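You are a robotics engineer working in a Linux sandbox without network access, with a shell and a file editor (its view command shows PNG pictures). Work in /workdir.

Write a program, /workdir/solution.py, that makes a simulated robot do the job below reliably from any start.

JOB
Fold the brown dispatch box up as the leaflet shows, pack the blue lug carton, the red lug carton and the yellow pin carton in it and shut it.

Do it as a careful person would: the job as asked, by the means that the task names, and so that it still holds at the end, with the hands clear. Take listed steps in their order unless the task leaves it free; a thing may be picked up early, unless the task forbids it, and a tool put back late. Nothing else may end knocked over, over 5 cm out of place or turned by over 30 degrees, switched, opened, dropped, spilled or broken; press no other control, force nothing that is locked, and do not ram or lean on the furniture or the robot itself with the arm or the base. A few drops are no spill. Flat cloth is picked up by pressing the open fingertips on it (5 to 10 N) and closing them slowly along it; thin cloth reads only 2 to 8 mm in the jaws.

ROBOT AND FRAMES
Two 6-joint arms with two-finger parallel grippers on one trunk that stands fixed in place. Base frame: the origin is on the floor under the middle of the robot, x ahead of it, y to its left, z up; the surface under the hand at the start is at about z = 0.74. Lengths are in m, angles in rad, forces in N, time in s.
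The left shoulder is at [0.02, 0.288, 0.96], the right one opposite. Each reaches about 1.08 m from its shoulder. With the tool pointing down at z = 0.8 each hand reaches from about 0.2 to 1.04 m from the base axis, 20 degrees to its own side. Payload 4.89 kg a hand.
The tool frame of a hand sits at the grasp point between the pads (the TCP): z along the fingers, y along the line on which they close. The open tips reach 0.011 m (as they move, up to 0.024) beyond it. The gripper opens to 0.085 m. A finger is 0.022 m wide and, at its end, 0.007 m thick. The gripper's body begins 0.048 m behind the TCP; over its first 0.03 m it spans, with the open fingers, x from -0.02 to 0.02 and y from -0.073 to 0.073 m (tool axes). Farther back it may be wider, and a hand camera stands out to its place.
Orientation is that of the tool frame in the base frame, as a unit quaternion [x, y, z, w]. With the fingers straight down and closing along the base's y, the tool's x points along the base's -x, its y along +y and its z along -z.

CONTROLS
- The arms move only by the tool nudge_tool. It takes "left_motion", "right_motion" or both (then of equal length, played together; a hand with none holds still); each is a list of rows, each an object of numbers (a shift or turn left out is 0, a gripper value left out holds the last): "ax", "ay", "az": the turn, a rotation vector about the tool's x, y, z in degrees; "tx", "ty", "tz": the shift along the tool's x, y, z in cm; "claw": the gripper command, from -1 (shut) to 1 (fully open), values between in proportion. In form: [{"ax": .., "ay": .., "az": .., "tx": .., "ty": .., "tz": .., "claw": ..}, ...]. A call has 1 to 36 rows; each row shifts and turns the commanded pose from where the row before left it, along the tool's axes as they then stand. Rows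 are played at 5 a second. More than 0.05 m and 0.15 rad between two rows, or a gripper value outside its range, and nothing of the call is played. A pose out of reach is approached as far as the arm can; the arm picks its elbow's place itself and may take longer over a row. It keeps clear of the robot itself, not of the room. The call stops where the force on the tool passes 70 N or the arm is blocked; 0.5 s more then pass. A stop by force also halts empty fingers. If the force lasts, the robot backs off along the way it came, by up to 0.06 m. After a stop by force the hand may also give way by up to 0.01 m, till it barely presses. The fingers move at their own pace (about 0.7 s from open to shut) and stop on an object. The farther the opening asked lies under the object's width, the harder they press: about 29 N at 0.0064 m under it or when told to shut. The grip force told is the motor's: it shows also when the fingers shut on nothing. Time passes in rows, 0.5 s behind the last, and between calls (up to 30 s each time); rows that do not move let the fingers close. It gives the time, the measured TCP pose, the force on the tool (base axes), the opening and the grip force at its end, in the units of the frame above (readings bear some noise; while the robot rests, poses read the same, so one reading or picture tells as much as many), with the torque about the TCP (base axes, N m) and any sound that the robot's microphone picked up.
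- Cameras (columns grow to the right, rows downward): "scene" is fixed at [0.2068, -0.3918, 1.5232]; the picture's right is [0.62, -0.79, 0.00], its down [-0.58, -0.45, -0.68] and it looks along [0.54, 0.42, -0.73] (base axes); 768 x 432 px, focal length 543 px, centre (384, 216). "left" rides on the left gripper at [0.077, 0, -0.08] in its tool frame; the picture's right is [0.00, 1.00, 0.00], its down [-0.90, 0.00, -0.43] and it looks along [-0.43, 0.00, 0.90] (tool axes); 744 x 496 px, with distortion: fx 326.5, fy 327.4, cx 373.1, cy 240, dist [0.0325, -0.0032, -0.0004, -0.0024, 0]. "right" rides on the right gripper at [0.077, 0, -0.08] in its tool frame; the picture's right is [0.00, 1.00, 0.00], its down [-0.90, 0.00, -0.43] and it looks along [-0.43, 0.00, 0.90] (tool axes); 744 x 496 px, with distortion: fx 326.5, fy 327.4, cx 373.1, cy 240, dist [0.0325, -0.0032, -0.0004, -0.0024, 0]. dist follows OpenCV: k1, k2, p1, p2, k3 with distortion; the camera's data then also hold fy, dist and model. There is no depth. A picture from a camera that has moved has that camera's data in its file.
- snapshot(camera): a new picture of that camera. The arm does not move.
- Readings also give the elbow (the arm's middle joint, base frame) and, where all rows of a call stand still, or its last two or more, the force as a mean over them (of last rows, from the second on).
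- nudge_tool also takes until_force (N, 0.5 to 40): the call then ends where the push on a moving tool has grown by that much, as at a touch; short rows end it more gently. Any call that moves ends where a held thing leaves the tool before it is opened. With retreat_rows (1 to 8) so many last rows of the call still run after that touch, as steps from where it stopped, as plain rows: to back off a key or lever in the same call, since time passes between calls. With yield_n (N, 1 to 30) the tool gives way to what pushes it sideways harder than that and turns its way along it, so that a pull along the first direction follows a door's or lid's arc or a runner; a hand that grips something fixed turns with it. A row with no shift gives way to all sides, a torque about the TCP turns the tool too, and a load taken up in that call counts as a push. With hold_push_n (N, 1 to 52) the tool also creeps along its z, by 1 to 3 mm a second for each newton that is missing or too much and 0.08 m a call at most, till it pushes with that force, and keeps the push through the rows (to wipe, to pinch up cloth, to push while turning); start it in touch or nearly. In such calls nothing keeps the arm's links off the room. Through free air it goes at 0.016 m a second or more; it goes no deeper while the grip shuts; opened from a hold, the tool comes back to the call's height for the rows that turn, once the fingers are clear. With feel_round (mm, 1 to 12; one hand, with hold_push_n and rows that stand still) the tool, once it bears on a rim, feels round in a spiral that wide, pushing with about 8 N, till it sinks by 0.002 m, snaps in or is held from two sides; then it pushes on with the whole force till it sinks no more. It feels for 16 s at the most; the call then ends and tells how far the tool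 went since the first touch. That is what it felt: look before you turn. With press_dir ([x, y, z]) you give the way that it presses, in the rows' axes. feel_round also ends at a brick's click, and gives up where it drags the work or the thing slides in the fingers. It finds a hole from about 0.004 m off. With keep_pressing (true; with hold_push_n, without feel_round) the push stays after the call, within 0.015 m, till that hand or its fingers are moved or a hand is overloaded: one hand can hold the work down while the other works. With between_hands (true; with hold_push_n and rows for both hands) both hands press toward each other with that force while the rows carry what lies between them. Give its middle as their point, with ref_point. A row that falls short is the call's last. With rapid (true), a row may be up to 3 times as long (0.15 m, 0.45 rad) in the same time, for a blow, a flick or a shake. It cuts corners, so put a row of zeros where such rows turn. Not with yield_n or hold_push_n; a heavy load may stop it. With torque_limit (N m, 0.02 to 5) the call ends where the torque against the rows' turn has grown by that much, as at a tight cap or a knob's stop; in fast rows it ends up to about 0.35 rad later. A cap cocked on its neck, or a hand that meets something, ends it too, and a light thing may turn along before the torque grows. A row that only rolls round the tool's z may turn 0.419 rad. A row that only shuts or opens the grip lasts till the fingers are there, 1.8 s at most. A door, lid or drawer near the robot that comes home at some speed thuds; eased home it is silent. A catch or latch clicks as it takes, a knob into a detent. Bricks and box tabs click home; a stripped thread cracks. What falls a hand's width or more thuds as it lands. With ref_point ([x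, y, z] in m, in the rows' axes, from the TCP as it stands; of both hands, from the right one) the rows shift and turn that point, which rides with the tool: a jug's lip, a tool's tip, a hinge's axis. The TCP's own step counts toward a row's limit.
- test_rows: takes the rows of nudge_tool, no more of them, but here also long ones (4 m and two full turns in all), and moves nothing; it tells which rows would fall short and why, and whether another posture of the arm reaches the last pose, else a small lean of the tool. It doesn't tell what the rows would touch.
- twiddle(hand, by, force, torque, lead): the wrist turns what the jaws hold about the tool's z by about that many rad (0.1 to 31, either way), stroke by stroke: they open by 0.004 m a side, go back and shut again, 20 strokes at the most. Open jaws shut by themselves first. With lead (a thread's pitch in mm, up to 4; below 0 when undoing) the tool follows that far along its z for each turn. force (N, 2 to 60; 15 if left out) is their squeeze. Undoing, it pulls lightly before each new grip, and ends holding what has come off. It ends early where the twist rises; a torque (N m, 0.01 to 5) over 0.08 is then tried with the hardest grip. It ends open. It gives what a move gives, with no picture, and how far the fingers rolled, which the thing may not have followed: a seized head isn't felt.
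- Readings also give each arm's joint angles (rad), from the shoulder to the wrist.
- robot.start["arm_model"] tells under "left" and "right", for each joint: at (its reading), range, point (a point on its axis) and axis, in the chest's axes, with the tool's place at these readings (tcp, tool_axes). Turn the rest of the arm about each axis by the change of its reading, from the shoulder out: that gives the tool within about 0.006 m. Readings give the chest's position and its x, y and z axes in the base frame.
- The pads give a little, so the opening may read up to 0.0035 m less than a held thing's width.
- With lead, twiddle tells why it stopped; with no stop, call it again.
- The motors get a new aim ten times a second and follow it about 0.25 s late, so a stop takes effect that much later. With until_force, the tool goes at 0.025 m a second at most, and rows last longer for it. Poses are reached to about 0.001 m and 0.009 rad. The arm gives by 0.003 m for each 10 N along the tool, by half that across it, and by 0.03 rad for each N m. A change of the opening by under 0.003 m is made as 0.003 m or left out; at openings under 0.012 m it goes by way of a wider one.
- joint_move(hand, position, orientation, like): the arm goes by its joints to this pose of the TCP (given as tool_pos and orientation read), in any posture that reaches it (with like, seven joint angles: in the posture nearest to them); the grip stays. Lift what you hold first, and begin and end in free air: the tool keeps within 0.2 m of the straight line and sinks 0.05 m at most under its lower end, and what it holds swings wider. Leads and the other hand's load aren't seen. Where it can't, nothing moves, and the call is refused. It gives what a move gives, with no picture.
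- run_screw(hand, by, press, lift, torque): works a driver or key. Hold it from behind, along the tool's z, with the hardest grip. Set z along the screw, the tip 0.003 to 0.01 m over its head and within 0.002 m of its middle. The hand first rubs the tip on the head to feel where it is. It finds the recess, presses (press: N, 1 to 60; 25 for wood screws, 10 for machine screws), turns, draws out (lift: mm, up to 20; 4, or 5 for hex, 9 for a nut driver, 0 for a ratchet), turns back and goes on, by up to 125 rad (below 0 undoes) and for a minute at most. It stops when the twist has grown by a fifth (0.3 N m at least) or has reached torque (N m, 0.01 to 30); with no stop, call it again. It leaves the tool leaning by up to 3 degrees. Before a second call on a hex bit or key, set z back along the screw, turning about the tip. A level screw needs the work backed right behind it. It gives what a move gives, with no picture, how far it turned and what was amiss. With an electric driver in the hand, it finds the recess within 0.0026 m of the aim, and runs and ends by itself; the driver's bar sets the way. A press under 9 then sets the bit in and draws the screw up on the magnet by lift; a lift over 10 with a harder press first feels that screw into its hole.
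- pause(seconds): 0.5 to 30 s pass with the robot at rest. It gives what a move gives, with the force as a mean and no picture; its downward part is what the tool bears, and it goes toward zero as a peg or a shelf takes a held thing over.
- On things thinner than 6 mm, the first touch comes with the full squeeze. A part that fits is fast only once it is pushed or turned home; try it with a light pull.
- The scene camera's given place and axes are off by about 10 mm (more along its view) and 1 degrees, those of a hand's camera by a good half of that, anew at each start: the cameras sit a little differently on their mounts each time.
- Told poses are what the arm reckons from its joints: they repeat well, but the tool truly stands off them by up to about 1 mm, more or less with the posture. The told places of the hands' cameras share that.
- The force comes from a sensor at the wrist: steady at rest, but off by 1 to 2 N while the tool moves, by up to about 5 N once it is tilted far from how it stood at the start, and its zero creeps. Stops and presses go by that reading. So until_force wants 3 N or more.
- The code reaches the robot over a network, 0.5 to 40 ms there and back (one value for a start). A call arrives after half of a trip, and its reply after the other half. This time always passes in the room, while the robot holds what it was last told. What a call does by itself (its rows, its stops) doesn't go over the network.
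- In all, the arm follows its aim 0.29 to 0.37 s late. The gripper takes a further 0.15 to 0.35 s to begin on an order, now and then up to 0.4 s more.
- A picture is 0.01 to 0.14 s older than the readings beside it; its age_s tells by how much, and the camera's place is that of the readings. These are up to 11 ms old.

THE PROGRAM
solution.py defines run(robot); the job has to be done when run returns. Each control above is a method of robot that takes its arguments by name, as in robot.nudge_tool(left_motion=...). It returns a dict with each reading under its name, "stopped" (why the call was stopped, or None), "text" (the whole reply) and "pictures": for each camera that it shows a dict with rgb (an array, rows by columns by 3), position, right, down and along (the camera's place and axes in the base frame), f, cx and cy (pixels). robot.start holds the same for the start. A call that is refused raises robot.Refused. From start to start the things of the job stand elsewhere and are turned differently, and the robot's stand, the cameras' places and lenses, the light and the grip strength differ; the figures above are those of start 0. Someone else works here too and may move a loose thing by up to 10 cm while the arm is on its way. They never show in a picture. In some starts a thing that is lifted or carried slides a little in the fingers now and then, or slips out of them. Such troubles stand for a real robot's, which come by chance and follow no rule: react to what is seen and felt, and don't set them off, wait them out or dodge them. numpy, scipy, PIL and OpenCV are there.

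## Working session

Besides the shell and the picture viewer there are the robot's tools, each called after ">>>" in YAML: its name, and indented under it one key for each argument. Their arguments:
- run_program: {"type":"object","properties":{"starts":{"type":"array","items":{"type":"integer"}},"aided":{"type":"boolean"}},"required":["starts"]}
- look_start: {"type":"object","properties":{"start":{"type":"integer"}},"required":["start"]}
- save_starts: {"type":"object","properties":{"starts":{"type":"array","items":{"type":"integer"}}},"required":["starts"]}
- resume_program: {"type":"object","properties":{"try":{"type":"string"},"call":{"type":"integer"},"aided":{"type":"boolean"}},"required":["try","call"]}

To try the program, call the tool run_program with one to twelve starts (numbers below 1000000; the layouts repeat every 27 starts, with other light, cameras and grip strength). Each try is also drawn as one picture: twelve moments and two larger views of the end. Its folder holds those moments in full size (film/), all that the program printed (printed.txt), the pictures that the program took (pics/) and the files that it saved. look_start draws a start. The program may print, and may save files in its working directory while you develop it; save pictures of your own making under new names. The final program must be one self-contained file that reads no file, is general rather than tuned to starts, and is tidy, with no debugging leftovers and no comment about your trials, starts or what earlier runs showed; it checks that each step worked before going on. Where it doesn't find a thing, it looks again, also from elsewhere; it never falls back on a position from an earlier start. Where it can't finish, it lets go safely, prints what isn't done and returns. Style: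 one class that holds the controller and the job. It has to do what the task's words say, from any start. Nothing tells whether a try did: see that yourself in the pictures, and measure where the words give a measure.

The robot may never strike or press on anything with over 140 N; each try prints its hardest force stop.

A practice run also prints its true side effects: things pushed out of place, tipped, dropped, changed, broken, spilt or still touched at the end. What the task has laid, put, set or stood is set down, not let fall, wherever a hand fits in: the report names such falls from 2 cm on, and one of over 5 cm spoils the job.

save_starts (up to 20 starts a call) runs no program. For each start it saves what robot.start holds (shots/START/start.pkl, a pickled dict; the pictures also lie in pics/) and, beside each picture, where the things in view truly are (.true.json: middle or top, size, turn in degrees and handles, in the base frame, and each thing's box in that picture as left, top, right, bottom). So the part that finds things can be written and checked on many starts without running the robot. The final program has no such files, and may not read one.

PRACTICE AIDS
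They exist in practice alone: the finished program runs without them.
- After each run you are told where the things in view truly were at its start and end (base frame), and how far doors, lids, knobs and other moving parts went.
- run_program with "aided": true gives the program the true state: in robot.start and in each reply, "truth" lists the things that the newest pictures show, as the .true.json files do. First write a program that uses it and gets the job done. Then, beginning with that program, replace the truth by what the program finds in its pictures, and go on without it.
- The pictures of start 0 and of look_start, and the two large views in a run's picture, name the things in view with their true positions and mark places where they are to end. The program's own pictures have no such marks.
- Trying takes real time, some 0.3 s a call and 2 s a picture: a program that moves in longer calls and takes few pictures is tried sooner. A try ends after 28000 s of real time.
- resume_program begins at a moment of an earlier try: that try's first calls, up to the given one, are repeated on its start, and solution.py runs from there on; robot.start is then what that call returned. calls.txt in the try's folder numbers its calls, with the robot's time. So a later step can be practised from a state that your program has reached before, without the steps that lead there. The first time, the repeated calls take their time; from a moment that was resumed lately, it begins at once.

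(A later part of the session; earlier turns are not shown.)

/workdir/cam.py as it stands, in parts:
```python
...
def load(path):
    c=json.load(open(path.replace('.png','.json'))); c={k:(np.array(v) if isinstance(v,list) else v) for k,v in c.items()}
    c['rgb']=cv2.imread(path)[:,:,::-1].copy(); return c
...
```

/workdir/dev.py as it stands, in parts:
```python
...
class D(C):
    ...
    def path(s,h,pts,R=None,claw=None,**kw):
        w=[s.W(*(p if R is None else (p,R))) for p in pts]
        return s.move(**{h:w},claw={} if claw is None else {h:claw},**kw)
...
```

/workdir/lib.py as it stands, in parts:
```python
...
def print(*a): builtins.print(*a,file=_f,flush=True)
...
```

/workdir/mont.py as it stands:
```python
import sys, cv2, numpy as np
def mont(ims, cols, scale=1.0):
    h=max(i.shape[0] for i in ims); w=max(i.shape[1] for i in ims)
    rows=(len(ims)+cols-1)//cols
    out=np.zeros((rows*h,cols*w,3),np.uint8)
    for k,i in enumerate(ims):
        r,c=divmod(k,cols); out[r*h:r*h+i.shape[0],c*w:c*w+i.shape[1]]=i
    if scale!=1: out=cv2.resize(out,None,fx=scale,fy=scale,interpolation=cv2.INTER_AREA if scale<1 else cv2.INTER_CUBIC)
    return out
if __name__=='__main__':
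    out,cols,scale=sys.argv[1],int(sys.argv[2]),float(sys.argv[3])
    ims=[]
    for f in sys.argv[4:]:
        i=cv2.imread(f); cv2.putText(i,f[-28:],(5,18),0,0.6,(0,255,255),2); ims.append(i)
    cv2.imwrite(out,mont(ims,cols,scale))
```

>>> resume_program:
  try: "013_start3"
  call: 74
  aided: true

```text
start 3: the program ran to its end; ended at 180 s after 28 calls; force stops 0; side effects: dispatch is still touched; picture: runs/014_start3/film.png
truly, at the start (base frame, m): brown dispatch box middle [0.712, -0.073, 0.741], turned -90.0 degrees; blue lug carton middle [0.682, -0.273, 0.752], turned 37.0 degrees; brown dispatch box inside top [0.713, -0.073, 0.743], turned -90.0 degrees; red lug carton middle [0.811, -0.304, 0.752], turned 52.0 degrees; yellow pin carton middle [0.78, 0.176, 0.752], turned -3.0 degrees; brown dispatch box right front ear middle [0.613, -0.193, 0.741], turned to -0.0 degrees (shut 90.0, open 0.0); brown dispatch box right side middle [0.713, -0.193, 0.741], turned to 0.0 degrees (shut 90.0, open 0.0); brown dispatch box left front ear middle [0.612, 0.045, 0.741], turned to -0.0 degrees (shut 90.0, open 0.0); brown dispatch box right back ear middle [0.809, -0.192, 0.741], turned to 0.0 degrees (shut 90.0, open 0.0); brown dispatch box left side middle [0.711, 0.046, 0.741], turned to 0.0 degrees (shut 90.0, open 0.0); brown dispatch box front wall middle [0.615, -0.074, 0.741], turned to -0.0 degrees (shut 90.0, open 0.0); brown dispatch box wall top middle [0.589, -0.074, 0.741], turned to -0.0 degrees (shut 90.0, open 0.0); brown dispatch box inner wall middle [0.564, -0.075, 0.741], turned to -0.0 degrees (shut 90.0, open 0.0); brown dispatch box left back ear middle [0.807, 0.046, 0.741], turned to 0.0 degrees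 (shut 90.0, open 0.0); brown dispatch box right lid wing middle [0.904, -0.181, 0.741], turned to 0.0 degrees (shut 90.0, open 0.0); brown dispatch box back wall middle [0.808, -0.073, 0.741], turned to -0.0 degrees (shut 90.0, open 0.0)
truly, at the end (base frame, m): brown dispatch box middle [0.718, -0.072, 0.741], turned -90.0 degrees; brown dispatch box inside top [0.72, -0.072, 0.743], turned -90.0 degrees; red lug carton middle [0.811, -0.304, 0.752], turned 52.0 degrees; yellow pin carton middle [0.78, 0.176, 0.752], turned -3.0 degrees; brown dispatch box left back ear middle [0.794, 0.006, 0.769], turned to 78.0 degrees (shut 90.0, open 0.0); brown dispatch box left side middle [0.718, 0.03, 0.764], turned to 76.1 degrees (shut 90.0, open 0.0); brown dispatch box back wall middle [0.815, -0.072, 0.741], turned to 0.0 degrees (shut 90.0, open 0.0); brown dispatch box left front ear middle [0.641, 0.003, 0.77], turned to 77.8 degrees (shut 90.0, open 0.0); brown dispatch box right front ear middle [0.641, -0.147, 0.77], turned to 77.5 degrees (shut 90.0, open 0.0); brown dispatch box front wall middle [0.621, -0.072, 0.742], turned to 0.6 degrees (shut 90.0, open 0.0); brown dispatch box right back ear middle [0.794, -0.15, 0.769], turned to 78.2 degrees (shut 90.0, open 0.0); brown dispatch box wall top middle [0.595, -0.072, 0.742], turned to -0.2 degrees (shut 90.0, open 0.0); brown dispatch box inner wall middle [0.57, -0.072, 0.742], turned to 0.1 degrees (shut 90.0, open 0.0); brown dispatch box right side middle [0.718, -0.174, 0.764], turned to 76.3 degrees (shut 90.0, open 0.0); brown dispatch box lid middle [0.906, -0.072, 0.742], turned to -0.0 degrees (shut 90.0, open 0.0); brown dispatch box left lid wing middle [0.909, 0.037, 0.742], turned to 0.0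 degrees (shut 90.0, open 0.0)
truly, parts that move: brown dispatch box right front ear turns from 90 (shut) to 0 (open) degrees: -0 at the start, -31.8 to 149.5 on the way, 77.5 at the end; brown dispatch box right side turns from 90 (shut) to 0 (open) degrees: 0 at the start, 0 to 148.3 on the way, 76.3 at the end; brown dispatch box left front ear turns from 90 (shut) to 0 (open) degrees: -0 at the start, -29.9 to 150.4 on the way, 77.8 at the end; brown dispatch box right back ear turns from 90 (shut) to 0 (open) degrees: 0 at the start, -31.8 to 150.9 on the way, 78.2 at the end; brown dispatch box left side turns from 90 (shut) to 0 (open) degrees: 0 at the start, 0 to 147.8 on the way, 76.1 at the end; brown dispatch box front wall turns from 90 (shut) to 0 (open) degrees: -0 at the start, -0 to 0.6 on the way, 0.6 at the end; brown dispatch box wall top turns from 90 (shut) to 0 (open) degrees: -0 at the start, -0.2 to -0 on the way, -0.2 at the end; brown dispatch box inner wall turns from 90 (shut) to 0 (open) degrees: -0 at the start, -0 to 0.1 on the way, 0.1 at the end
```

```bash
cd /workdir; ./lg | sed -E 's/ [LR]BE=[0-9]+//g; s/box.*//'; cat > pv <<'E'
cd /workdir; python3 - "$@" <<'F'
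import cv2,glob,sys,os
from mont import mont
d=max(glob.glob('runs/*'),key=os.path.getmtime)
f=sorted(glob.glob(d+'/pics/*.png'))
sel=sys.argv[3:]
if sel and sel[0].startswith('-'): f=f[int(sel[0]):]
elif sel: f=[k for k in f if any(s in os.path.basename(k) for s in sel)]
ims=[]
for k in f:
    i=cv2.imread(k)
    if 'scene' not in k: i=cv2.rotate(i,cv2.ROTATE_180)
    cv2.putText(i,os.path.basename(k),(5,20),0,0.7,(0,255,255),2); ims.append(i)
cv2.imwrite('v/a.png',mont(ims,int(sys.argv[1]),float(sys.argv[2])))
F
E
chmod +x pv; ./pv 3 0.7 -6
```

```text
/workdir/runs/014_start3
hold l 155.9 p [35.2 34.7  9.1] e [ 0.3 -0.2  9.7] F [-4.7, 2.3, 18.5] oF 1.0 LFE=78 LS=76 RFE=78 RS=76 
pre r 160.4 p [-177.   -10.9   -3.2] e [-5.6 -0.8  0.8] F [-15.3, -2.1, 6.6] oF 17.2 LFE=78 LS=76 RFE=78 RS=76 
30 r 162.3 p [-159.6  -10.4   43.5] e [-0.7 -0.4  0. ] F [0.1, -0.5, 0.7] oF 17.9 LFE=78 LS=76 RFE=78 RS=76 
70 r 163.7 p [-115.6   -9.8   70.2] e [-0.   0.2  0.2] F [0.0, 0.1, 0.9] oF 17.6 LFE=78 LS=76 RFE=78 RS=76 
90 r 164.7 p [-82.1 -10.   69.4] e [ 0.  -0.  -0.6] F [-0.4, -0.5, 1.3] oF 17.7 LFE=78 LS=76 RFE=78 RS=76 
15 r 166.4 p [-71.  -10.3  82. ] e [ 0.2 -0.3 -0.2] F [-0.3, 0.2, -0.5] oF 18.0 LFE=78 LS=76 RFE=78 RS=76 
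30 r 167.7 p [-62.9 -10.1  78.4] e [-0.5 -0.1 -0.5] F [0.3, -0.5, 0.6] oF 17.5 LFE=78 LS=76 RFE=78 RS=76 
45 r 168.9 p [-55.2 -10.2  73.1] e [-0.5 -0.2 -0.4] F [0.8, 0.3, 0.8] oF 17.8 LFE=78 LS=76 RFE=78 RS=76 
60 r 170.2 p [-48.6 -10.2  66.3] e [ 0.1 -0.2  0. ] F [0.7, -0.4, 0.3] oF 17.3 LFE=78 LS=76 RFE=78 RS=76 
75 r 171.4 p [-45.1 -10.7  57.7] e [-0.4 -0.7 -0.1] F [0.7, -0.6, 1.6] oF 17.7 LFE=78 LS=76 RFE=78 RS=76 
90 r 172.6 p [-38.4 -10.2  48.4] e [-0.3 -0.2 -0.1] F [-0.3, -0.9, 1.2] oF 17.4 LFE=78 LS=76 RFE=78 RS=76 
105 r 173.9 p [-33.8 -10.2  40.8] e [-0.1 -0.2 -0.1] F [0.0, -0.3, 0.8] oF 17.6 LFE=78 LS=76 RFE=78 RS=76 
120 r 174.9 p [-36.5 -10.2  33.9] e [-0.3 -0.2  0.1] F [0.5, -0.2, 1.6] oF 17.4 LFE=78 LS=76 RFE=78 RS=76 
135 r 176.0 p [-40.2 -10.5  27.7] e [ 0.3 -0.5  0.1] F [1.0, 0.4, 0.5] oF 17.6 LFE=78 LS=76 RFE=78 RS=76 
150 r 177.1 p [-46.4 -10.7  22.7] e [-0.1 -0.7  0.1] F [0.3, -1.1, 0.6] oF 17.4 LFE=78 LS=76 RFE=78 RS=76 
165 r 178.1 p [-53.3 -10.4  19. ] e [-0.2 -0.4 -0.4] F [-0.1, 0.0, 0.6] oF 17.3 LFE=78 LS=76 RFE=78 RS=76 
180 r 179.1 p [-60.7 -10.3  18. ] e [-0.1 -0.3  0. ] F [1.0, 0.3, 0.6] oF 17.7 LFE=78 LS=76 RFE=78 RS=76 
 t 180.3 LFE=78 LS=76 RFE=78 RS=76 
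```

View /workdir/v/a.png

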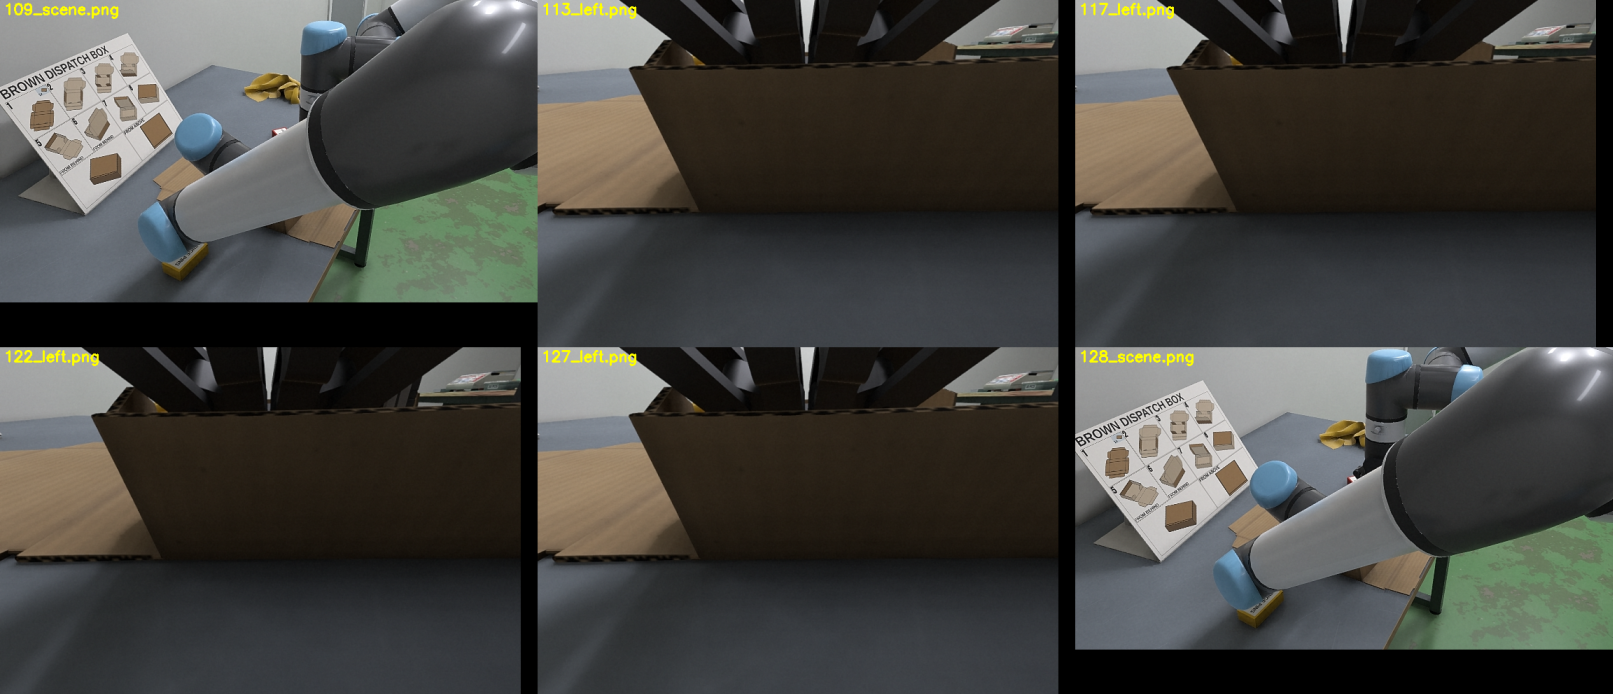

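```bash
cd /workdir; ls; cat lib.py; cat dev.py; cat e5.py; cat e6.py; cat mk.sh lg pv
```

```text
cam.py
dev.py
e1.py
e2.py
e3.py
e4.py
e5.py
e6.py
lg
lib.py
mk.sh
mont.py
pics
pv
runs
shots
solution.py
start0
v
import numpy as np, cv2, json, pickle
from scipy.spatial.transform import Rotation as Rot
np.set_printoptions(precision=4,suppress=True,linewidth=200)
_f=open('log.txt','w')
import builtins
def print(*a): builtins.print(*a,file=_f,flush=True)
def unit(v):
    v=np.array(v,float); return v/np.linalg.norm(v)
def frame(z, y):
    z=unit(z); y=np.array(y,float); y=unit(y-z*(y@z))
    return np.column_stack([np.cross(y,z),y,z])
def rot(axis,deg): return Rot.from_rotvec(unit(axis)*np.radians(deg)).as_matrix()
H=('left','right')
SHORT={'':'box','right front ear':'RFE','left front ear':'LFE','right back ear':'RBE','left back ear':'LBE','right side':'RS','left side':'LS','front wall':'FW','wall top':'WT','inner wall':'IW','back wall':'BW','lid':'LID','lid flap':'FLAP','right lid wing':'RW','left lid wing':'LW','inside':'in'}
class C:
    def __init__(s, robot):
        s.r=robot; s.last=robot.start
        s.cmd={h:s.pose(h) for h in H}; s.T={}; s.upd()
    def upd(s):
        s.now={}
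        for t in s.last.get('truth') or []:
            n=t['name']; n=SHORT.get(n[19:],n) if n.startswith('brown disp') else n
            s.T[n]=t; s.now[n]=t
    def pose(s,h):
        return np.array(s.last[h+'_tool_pos']), Rot.from_quat(s.last[h+'_orientation']).as_matrix()
    def snap(s,cam):
        r=s.r.snapshot(camera=cam); s.last={**s.last,**r}; s.upd(); return r['pictures'][cam]
    def ang(s):
        b=s.now.get('box')
        return ' '.join(f"{n}={t['now']:.0f}" for n,t in sorted(s.now.items()) if 'now' in t and abs(t['now'])>0.6)+(' box%s %s %s'%(b['centre'],b['yaw'],b['tilt']) if b else '')
    def show(s,tag=''): print(tag,'t',s.last['t'],s.ang())
    def state(s,h,tag=''):
        p,R=s.pose(h); o=H[h=='left']
        print(tag,h[0],s.last['t'],'p',np.round((p+R[:,2]*TIP)*1000,1),'e',np.round((p-s.cmd[h][0])*1000,1),'F',s.last[h+'_force'],'oF',s.last[o+'_force'],s.ang())
    def move(s,left=None,right=None,step=0.03,turn=0.12,claw={},hold=0,**kw):
        """left/right: list of (p,R) waypoints of equal length"""
        W={h:w for h,w in zip(H,(left,right)) if w is not None}
        n=max(len(w) for w in W.values())
        rows={h:[] for h in W}; cur={h:s.cmd[h] for h in W}
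        for k in range(n):
            tg={h:(W[h][min(k,len(W[h])-1)] if W[h] else cur[h]) for h in W}
            rv={h:Rot.from_matrix(cur[h][1].T@tg[h][1]).as_rotvec() for h in W}
            m=int(max(1,*[max(np.ceil(np.linalg.norm(np.array(tg[h][0])-cur[h][0])/step-1e-6),np.ceil(np.linalg.norm(rv[h])/turn-1e-6)) for h in W]))
            for h in W:
                Rc=cur[h][1]
                for i in range(m):
                    d=Rc.T@(np.array(tg[h][0])-cur[h][0])/m*100; a=np.degrees(rv[h]/m)
                    rows[h].append(dict(tx=d[0],ty=d[1],tz=d[2],ax=a[0],ay=a[1],az=a[2]))
                    Rc=Rc@Rot.from_rotvec(rv[h]/m).as_matrix()
                cur[h]=(np.array(tg[h][0],float),tg[h][1])
        for h in W:
            rows[h]+=[dict(tx=0.0) for _ in range(hold)]
            if not rows[h]: rows[h]=[dict(tx=0.0)]
            if h in claw: rows[h][0]['claw']=claw[h]
        N=len(next(iter(rows.values())))
        for i in range(0,N,36):
            s.last=s.r.nudge_tool(**{h+'_motion':rows[h][i:i+36] for h in W},**kw); s.upd()
            extra=[l for l in s.last['text'].split('\n') if not l.startswith(('t:','left_','right_','chest','left joints allow','right joints allow'))]
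            if extra: print('  >>',[e[:110] if 'changed by as much' not in e else 'touch' for e in extra])
            if s.last['stopped'] or 'out of reach' in s.last['text']:
                for h in W: s.cmd[h]=s.pose(h)
                return False
        s.cmd.update(cur); return True
    def go(s,h,p,R=None,claw=None,**kw):
        return s.move(**{h:[(p,s.cmd[h][1] if R is None else R)]},claw={} if claw is None else {h:claw},**kw)
    def sync(s,h): s.cmd[h]=s.pose(h)
    def by(s,h,d,**kw): return s.go(h,s.cmd[h][0]+np.array(d),**kw)
DOWN=frame([0,0,-1],[0,1,0])
TIP=0.0235
def tipw(p,R): return (np.array(p,float)-R[:,2]*TIP,R)
from numpy import sin,cos,radians as rad
A=np.array
UP=A([0,0,1.])
class D(C):
    def locate(s):
        b=s.T['box']; ax=None
        if 'LS' in s.now and 'RS' in s.now: pass
        s.O=A([b['centre'][0],b['centre'][1],0.74]); s.B=rot(UP,b['yaw']+90)
    def W(s,p,R): # box mm -> world tcp pose
        R=s.B@R; return (s.O+s.B@A(p,float)/1000-R[:,2]*TIP,R)
    def loc(s,h):
        p,R=s.pose(h); return s.B.T@(p+R[:,2]*TIP-s.O)*1000, s.B.T@R
    def st(s,h,tag=''):
        o=H[h=='left']
        print(tag,h[0],s.last['t'],'p',np.round(s.loc(h)[0],1),'e',np.round((s.pose(h)[0]-s.cmd[h][0])*1000,1),'F',s.last[h+'_force'],'oF',s.last[o+'_force'][2],s.ang())
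    def path(s,h,pts,R=None,claw=None,**kw):
        w=[s.W(*(p if R is None else (p,R))) for p in pts]
        return s.move(**{h:w},claw={} if claw is None else {h:claw},**kw)
    def tool(s,h,out=0,back=0,x=None):
        """tool leaning outward / toward robot; camera on the outer side"""
        g=1 if h=='left' else -1
        x=A([0,g,0.]) if x is None else A(x,float)
        return rot([1,0,0],-g*out)@rot([0,1,0],-back)@frame(-UP,np.cross(-UP,x))
    def hold(s,h,u,v,out,depth=14):
        R=s.tool(h,out); z=3+11*sin(rad(out))
        s.path(h,[(u,v,90),(u,v,z+3)],R,claw=-1)
        s.path(h,[(u,v,z-depth)],R,step=0.005); s.st(h,'hold')
    def up(s,h,z=100):
        p,R=s.cmd[h]; p=p.copy(); p[2]=0.74+z/1000+TIP; s.go(h,p,R)
    def park(s,h,v=170,u=0):
        g=1 if h=='left' else -1
        s.up(h); s.path(h,[(u,g*v,110)],s.tool(h),claw=-1)
    def side(s,h,u=0,peak=146):
        g=1 if h=='left' else -1; o=H[h=='left']; R=s.tool(h)
        s.path(h,[(u,g*158,90),(u,g*158,10)],R,claw=-1)
        s.hold(o,u,-g*40,15,depth=17)
        def arc(th,pre,dz=-1): return (u,g*(96.5+11+(45-pre)*cos(rad(th))),(45-pre)*sin(rad(th))+dz)
        s.path(h,[arc(0,-5),arc(0,9)],R,step=0.004); s.st(h,'pre')
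        s.path(h,[arc(a,9,0) for a in (15,30,45)],R); s.st(h,'45')
        s.path(h,[arc(45,-10),arc(20,-10,-5),arc(0,-5,1)],R); s.st(h,'free')
        def P(th,r=36):
            t=rad(th)
            if th<=90: return (u,g*(96.5+45*cos(t)+1.5*sin(t)+10),min(0.5*th,25))
            return (u,g*(96.5+r*cos(t)+1.5*sin(t)+11),1.5+r*sin(t)-1.5*cos(t))
        s.path(h,[P(a) for a in list(range(10,peak,10))+[peak]],R,step=0.008,hold=2); s.st(h,'peak')
        s.path(h,[A(P(a))+[0,g*4,2] for a in (130,110,90,70)]+[(u,g*135,30),(u,g*135,90)],R,step=0.012); s.st(h,'rest')
    def ear(s,h,end,sig=78,peak=160):
        g=1 if h=='left' else -1; R=s.tool(h); z=20
        hv=96.5+z/np.tan(rad(sig))
        def P(e,gap=0,r=38):
            d=A([end*cos(rad(e)),-g*sin(rad(e))]); m=A([end*sin(rad(e)),g*cos(rad(e))])
            c=A([end*71,g*hv])+r*d+(1.5+gap)*m+np.clip(4*m,-1,1)*[8,11]
            return (c[0],c[1],z)
        s.path(h,[A(P(0,10))+[0,0,60],P(0,10)],R)
        s.path(h,[P(e) for e in list(range(0,peak,15))+[peak]],R,step=0.012,hold=1); s.st(h,'ear peak')
        s.path(h,[P(e,3) for e in (140,120,100,80,65)]+[A(P(65,3))+[0,0,60]],R); s.st(h,'ear rest')
    def grip(s,h,mm,hold=3):
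        s.move(**{h:[]},claw={h:max(-1,mm/42.5-1)},hold=hold)
    def ear2(s,h,end,sig=85,peak=150):
        g=1 if h=='left' else -1
        er=A([0,g*cos(rad(sig)),sin(rad(sig))]); n=A([0,-g*sin(rad(sig)),cos(rad(sig))])
        def P(e,lift=0):
            d=cos(rad(e))*A([end,0,0])+sin(rad(e))*n
            return (A([end*71,g*96.5,1.5])+(20+lift)*er+36*d, frame(-er,np.cross(-er,-d)))
        s.path(h,[P(-5,60),P(-5)],claw=40/42.5-1); s.grip(h,0); s.st(h,'pinch %.4f'%s.last[h+'_opening'])
        s.path(h,[P(e) for e in list(range(0,peak,8))+[peak]],turn=0.145,hold=1); s.st(h,'ear peak')
        s.path(h,[P(e) for e in range(peak,84,-8)],turn=0.145); s.grip(h,25)
        s.path(h,[P(86,70)]); s.st(h,'ear rest')
        s.path(h,[(P(86,70)[0],s.tool(h))])
    def front(s,h,v=-10):
        g=1 if h=='left' else -1
        R=s.tool(h)  # y along u
        def P(th,pre=2,L=95):
            t=rad(th); return (-74-(L-pre)*cos(t)-6,v,max(0,1)+L*sin(t)-5)
        s.path(h,[(-185,v,60),(-185,v,-4)],R,claw=-1)
        s.path(h,[P(0,-2),P(0,4)],R,step=0.004); s.st(h,'pre')
        s.path(h,[P(a,4) for a in (5,10,15,20,25,30)],R); s.st(h,'30')
        s.path(h,[(-74-95*cos(rad(a))-9,v,min(95*sin(rad(a))-10,70)) for a in (40,50,60,70)],R); s.st(h,'70')
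        s.path(h,[(-74-70/np.tan(rad(a))-8,v,70) for a in (80,90)],R); s.st(h,'90'); s.snap('scene')
        for a in range(15,181,15):
            t=rad(a); r=36
            m=A([-cos(t),sin(t)]); d=A([sin(t),cos(t)])
            c=A([-74,47.])+r*d+1.5*m+[np.clip(4*m[0],-1,1)*5,0]
            if a>90: c=A([-67,47.])+(r-7)*d+1.5*m+[np.clip(4*m[0],-1,1)*5,0]
            s.path(h,[(c[0],v,c[1])],R,step=0.004); s.st(h,a)
            if a in (45,90,135): s.snap(H[h=='left'])
def run(robot):
    c=D(robot); c.locate()
    c.park('right'); c.park('left'); c.snap('left')
    c.side('left',peak=162); c.park('left'); c.park('right');c.snap('right')
    c.side('right',u=35,peak=162); c.park('right'); c.park('left'); c.snap('left'); c.locate()
    c.hold('right',0,-50,30,8)
    c.ear2('left',-1); c.ear2('left',1); c.park('left'); c.park('right'); c.snap('right')
    c.hold('left',0,50,30,8)
    c.ear2('right',-1); c.ear2('right',1); c.park('right'); c.park('left'); c.snap('right'); c.show(); c.snap('left'); c.show()
def run(robot):
    c=D(robot); c.snap('left'); c.locate()
    c.hold('left',35,35,35,10); c.snap('left')
    c.front('right')
    c.up('right'); c.snap('left'); c.show(); c.snap('scene')
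cat lib.py dev.py $1 > solution.py
d=$(ls -dt /workdir/runs/* | head -1); echo $d; cat $(find $d -name log.txt) | cut -c1-${1:-200}
cd /workdir; python3 - "$@" <<'F'
import cv2,glob,sys,os
from mont import mont
d=max(glob.glob('runs/*'),key=os.path.getmtime)
f=sorted(glob.glob(d+'/pics/*.png'))
sel=sys.argv[3:]
if sel and sel[0].startswith('-'): f=f[int(sel[0]):]
elif sel: f=[k for k in f if any(s in os.path.basename(k) for s in sel)]
ims=[]
for k in f:
    i=cv2.imread(k)
    if 'scene' not in k: i=cv2.rotate(i,cv2.ROTATE_180)
    cv2.putText(i,os.path.basename(k),(5,20),0,0.7,(0,255,255),2); ims.append(i)
cv2.imwrite('v/a.png',mont(ims,int(sys.argv[1]),float(sys.argv[2])))
F
```

```bash
cd /workdir; ls runs; ls runs/013_start3 runs/013_start3/film v; cat runs/013_start3/printed.txt | head -40; python3 -c "
import json
d=json.load(open('shots/3/pics/000_scene.true.json')) if False else None
"; ls shots/3 shots/3/pics 2>/dev/null; cat cam.py
```

```text
003_start3
004_start3
005_start3
006_start3
007_start3
008_start3
009_start3
010_start3
011_start3
012_start3
013_start3
014_start3
runs/013_start3:
calls.txt
film
film.png
log.txt
pics
printed.txt
solution.py

runs/013_start3/film:
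00_0s.png
01_11s.png
02_21s.png
03_36s.png
04_51s.png
05_62s.png
06_81s.png
07_93s.png
08_105s.png
09_122s.png
10_140s.png
11_152s.png

v:
a.png
b.png
shots/3:
pics
start.pkl

shots/3/pics:
000_left.json
000_left.png
000_left.true.json
000_right.json
000_right.png
000_right.true.json
000_scene.json
000_scene.png
000_scene.true.json
import numpy as np, cv2, json, pickle
def load(path):
    c=json.load(open(path.replace('.png','.json'))); c={k:(np.array(v) if isinstance(v,list) else v) for k,v in c.items()}
    c['rgb']=cv2.imread(path)[:,:,::-1].copy(); return c
def project(c,P):
    d=np.asarray(P,float)-c['position']; z=d@c['along']; x=d@c['right']/z; y=d@c['down']/z
    if 'dist' in c:
        k1,k2,p1,p2,k3=c['dist']; r=x*x+y*y; g=1+r*(k1+r*(k2+r*k3))
        x,y=x*g+2*p1*x*y+p2*(r+2*x*x), y*g+p1*(r+2*y*y)+2*p2*x*y
    return np.stack([c['cx']+c['f']*x,c['cy']+c.get('fy',c['f'])*y],-1)
def ortho(c,x0,x1,y0,y1,z,res):
    X,Y=np.meshgrid(np.arange(x1,x0,-res),np.arange(y1,y0,-res),indexing='ij')
    uv=project(c,np.stack([X,Y,X*0+z],-1)).astype(np.float32)
    return cv2.remap(c['rgb'],uv[...,0],uv[...,1],cv2.INTER_CUBIC)
```

View /workdir/start0/pics/000_scene.png

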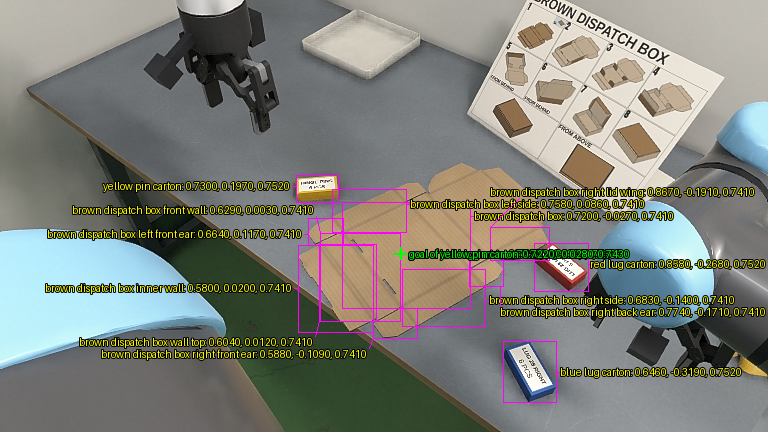

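```bash
cd /workdir; cat runs/014_start3/log.txt | cut -c1-220; tail -5 runs/013_start3/calls.txt; python3 -c "
import json
d=json.load(open('shots/3/pics/000_scene.true.json'))
print(json.dumps(d)[:3500])"
```

```text
hold l 155.9 p [35.2 34.7  9.1] e [ 0.3 -0.2  9.7] F [-4.7, 2.3, 18.5] oF 1.0 LBE=78 LFE=78 LS=76 RBE=78 RFE=78 RS=76 box[0.715, -0.072, 0.741] -90.0 0
pre r 160.4 p [-177.   -10.9   -3.2] e [-5.6 -0.8  0.8] F [-15.3, -2.1, 6.6] oF 17.2 LBE=78 LFE=78 LS=76 RBE=78 RFE=78 RS=76 box[0.717, -0.072, 0.741] -90.0 0
30 r 162.3 p [-159.6  -10.4   43.5] e [-0.7 -0.4  0. ] F [0.1, -0.5, 0.7] oF 17.9 LBE=78 LFE=78 LS=76 RBE=78 RFE=78 RS=76 box[0.718, -0.072, 0.741] -90.0 0
70 r 163.7 p [-115.6   -9.8   70.2] e [-0.   0.2  0.2] F [0.0, 0.1, 0.9] oF 17.6 LBE=78 LFE=78 LS=76 RBE=78 RFE=78 RS=76 box[0.718, -0.072, 0.741] -90.0 0
90 r 164.7 p [-82.1 -10.   69.4] e [ 0.  -0.  -0.6] F [-0.4, -0.5, 1.3] oF 17.7 LBE=78 LFE=78 LS=76 RBE=78 RFE=78 RS=76 box[0.718, -0.072, 0.741] -90.0 0
15 r 166.4 p [-71.  -10.3  82. ] e [ 0.2 -0.3 -0.2] F [-0.3, 0.2, -0.5] oF 18.0 LBE=78 LFE=78 LS=76 RBE=78 RFE=78 RS=76 box[0.718, -0.072, 0.741] -90.0 0
30 r 167.7 p [-62.9 -10.1  78.4] e [-0.5 -0.1 -0.5] F [0.3, -0.5, 0.6] oF 17.5 LBE=78 LFE=78 LS=76 RBE=78 RFE=78 RS=76 box[0.718, -0.072, 0.741] -90.0 0
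45 r 168.9 p [-55.2 -10.2  73.1] e [-0.5 -0.2 -0.4] F [0.8, 0.3, 0.8] oF 17.8 LBE=78 LFE=78 LS=76 RBE=78 RFE=78 RS=76 box[0.718, -0.072, 0.741] -90.0 0
60 r 170.2 p [-48.6 -10.2  66.3] e [ 0.1 -0.2  0. ] F [0.7, -0.4, 0.3] oF 17.3 LBE=78 LFE=78 LS=76 RBE=78 RFE=78 RS=76 box[0.718, -0.072, 0.741] -90.0 0
75 r 171.4 p [-45.1 -10.7  57.7] e [-0.4 -0.7 -0.1] F [0.7, -0.6, 1.6] oF 17.7 LBE=78 LFE=78 LS=76 RBE=78 RFE=78 RS=76 box[0.718, -0.072, 0.741] -90.0 0
90 r 172.6 p [-38.4 -10.2  48.4] e [-0.3 -0.2 -0.1] F [-0.3, -0.9, 1.2] oF 17.4 LBE=78 LFE=78 LS=76 RBE=78 RFE=78 RS=76 box[0.718, -0.072, 0.741] -90.0 0
105 r 173.9 p [-33.8 -10.2  40.8] e [-0.1 -0.2 -0.1] F [0.0, -0.3, 0.8] oF 17.6 LBE=78 LFE=78 LS=76 RBE=78 RFE=78 RS=76 box[0.718, -0.072, 0.741] -90.0 0
120 r 174.9 p [-36.5 -10.2  33.9] e [-0.3 -0.2  0.1] F [0.5, -0.2, 1.6] oF 17.4 LBE=78 LFE=78 LS=76 RBE=78 RFE=78 RS=76 box[0.718, -0.072, 0.741] -90.0 0
135 r 176.0 p [-40.2 -10.5  27.7] e [ 0.3 -0.5  0.1] F [1.0, 0.4, 0.5] oF 17.6 LBE=78 LFE=78 LS=76 RBE=78 RFE=78 RS=76 box[0.718, -0.072, 0.741] -90.0 0
150 r 177.1 p [-46.4 -10.7  22.7] e [-0.1 -0.7  0.1] F [0.3, -1.1, 0.6] oF 17.4 LBE=78 LFE=78 LS=76 RBE=78 RFE=78 RS=76 box[0.718, -0.072, 0.741] -90.0 0
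165 r 178.1 p [-53.3 -10.4  19. ] e [-0.2 -0.4 -0.4] F [-0.1, 0.0, 0.6] oF 17.3 LBE=78 LFE=78 LS=76 RBE=78 RFE=78 RS=76 box[0.718, -0.072, 0.741] -90.0 0
180 r 179.1 p [-60.7 -10.3  18. ] e [-0.1 -0.3  0. ] F [1.0, 0.3, 0.6] oF 17.7 LBE=78 LFE=78 LS=76 RBE=78 RFE=78 RS=76 box[0.718, -0.072, 0.741] -90.0 0
 t 180.3 LBE=78 LFE=78 LS=76 RBE=78 RFE=78 RS=76 box[0.718, -0.072, 0.741] -90.0 0
70 149.1 s nudge_tool
71 150.5 s nudge_tool
72 152.1 s nudge_tool
73 152.2 s snapshot
74 152.2 s snapshot
{"time_s": 0.0, "things": [{"name": "brown dispatch box", "centre": [0.712, -0.073, 0.741], "size": [0.193, 0.148, 0.003], "yaw": -90.0, "tilt": 0, "foot_top_z": [0.74, 0.743], "box": [326, 240, 466, 337]}, {"name": "blue lug carton", "centre": [0.682, -0.273, 0.752], "size": [0.042, 0.08, 0.024], "yaw": 37.0, "tilt": 0, "foot_top_z": [0.74, 0.764], "box": [447, 204, 482, 241]}, {"name": "brown dispatch box inside", "top": [0.713, -0.073, 0.743], "size": [0.166, 0.111], "yaw": -90.0}, {"name": "red lug carton", "centre": [0.811, -0.304, 0.752], "size": [0.042, 0.08, 0.024], "yaw": 52.0, "tilt": 0, "foot_top_z": [0.74, 0.764], "box": [388, 182, 426, 215]}, {"name": "yellow pin carton", "centre": [0.78, 0.176, 0.752], "size": [0.042, 0.08, 0.024], "yaw": -3.0, "tilt": 0, "foot_top_z": [0.74, 0.764], "box": [231, 337, 298, 402]}, {"name": "brown dispatch box right front ear", "centre": [0.613, -0.193, 0.741], "handles": [[0.591, -0.189, 0.741]], "moves": "turns", "axis": [-0.01, 1.0, 0.0], "pivot": [0.642, -0.194, 0.741], "now": -0.0, "shut_open": [90.0, 0.0], "box": [465, 249, 505, 272]}, {"name": "brown dispatch box right side", "centre": [0.713, -0.193, 0.741], "moves": "turns", "axis": [-1.0, -0.01, 0.0], "pivot": [0.712, -0.17, 0.741], "now": 0.0, "shut_open": [90.0, 0.0], "box": [387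, 228, 474, 262]}, {"name": "brown dispatch box left front ear", "centre": [0.612, 0.045, 0.741], "handles": [[0.589, 0.035, 0.741]], "moves": "turns", "axis": [-0.01, 1.0, 0.0], "pivot": [0.64, 0.046, 0.741], "now": -0.0, "shut_open": [90.0, 0.0], "box": [401, 336, 453, 366]}, {"name": "brown dispatch box right back ear", "centre": [0.809, -0.192, 0.741], "handles": [[0.828, -0.187, 0.741]], "moves": "turns", "axis": [0.01, -1.0, 0.0], "pivot": [0.783, -0.193, 0.741], "now": 0.0, "shut_open": [90.0, 0.0], "box": [362, 224, 398, 240]}, {"name": "brown dispatch box left side", "centre": [0.711, 0.046, 0.741], "moves": "turns", "axis": [1.0, 0.01, 0.0], "pivot": [0.711, 0.023, 0.741], "now": 0.0, "shut_open": [90.0, 0.0], "box": [311, 305, 415, 357]}, {"name": "brown dispatch box front wall", "centre": [0.615, -0.074, 0.741], "moves": "turns", "axis": [-0.01, 1.0, 0.0], "pivot": [0.638, -0.074, 0.741], "now": -0.0, "shut_open": [90.0, 0.0], "box": [417, 263, 493, 347]}, {"name": "brown dispatch box wall top", "centre": [0.589, -0.074, 0.741], "moves": "turns", "axis": [-0.01, 1.0, 0.0], "pivot": [0.593, -0.074, 0.741], "now": -0.0, "shut_open": [90.0, 0.0], "box": [448, 271, 496, 347]}, {"name": "brown dispatch box inner wall", "centre": [0.564, -0.075, 0.741], "handles": [[0.55, -0.075, 0.741]], "moves": "turns", "axis": [-0.01, 1.0, 0.0], "pivot": [0.586, -0.074, 0.741], "now": -0.0, "shut_open": [90.0, 0.0], "box": [452, 272, 522, 356]}, {"name": "brown dispatch box left back ear", "centre": [0.807, 0.046, 0.741], "handles": [[0.826, 0.037, 0.741]], "moves": "turns", "axis": [0.01, -1.0, 0.0], "pivot": [0.782, 0.047, 0.741], "now": 0.0, "shut_open": [90.0, 0.0], "box": [286, 296, 327, 323]}, {"name": "brown dispatch box right lid wing", "centre": [0.904, -0.181, 0.741],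 "handles": [[0.914, -0.193, 0.741]], "moves": "turns", "axis": [-1.0, -0.01, 0.0], "pivot": [0.901, -0.164, 0.741], "now": 0.0, "shut_open": [90.0, 0.0], "box": [300, 210, 360, 234]}, {"name": "brown dispatch box back wall", "centre": [0.808, -0.073, 0.741], "moves": "turns", "axis": [0.01, -1.0, 0.0], "pivot": [0.786, -0.073, 0.741], "now": -0.0, "shut_open": [90.0, 0.0], "box": [301, 23
```

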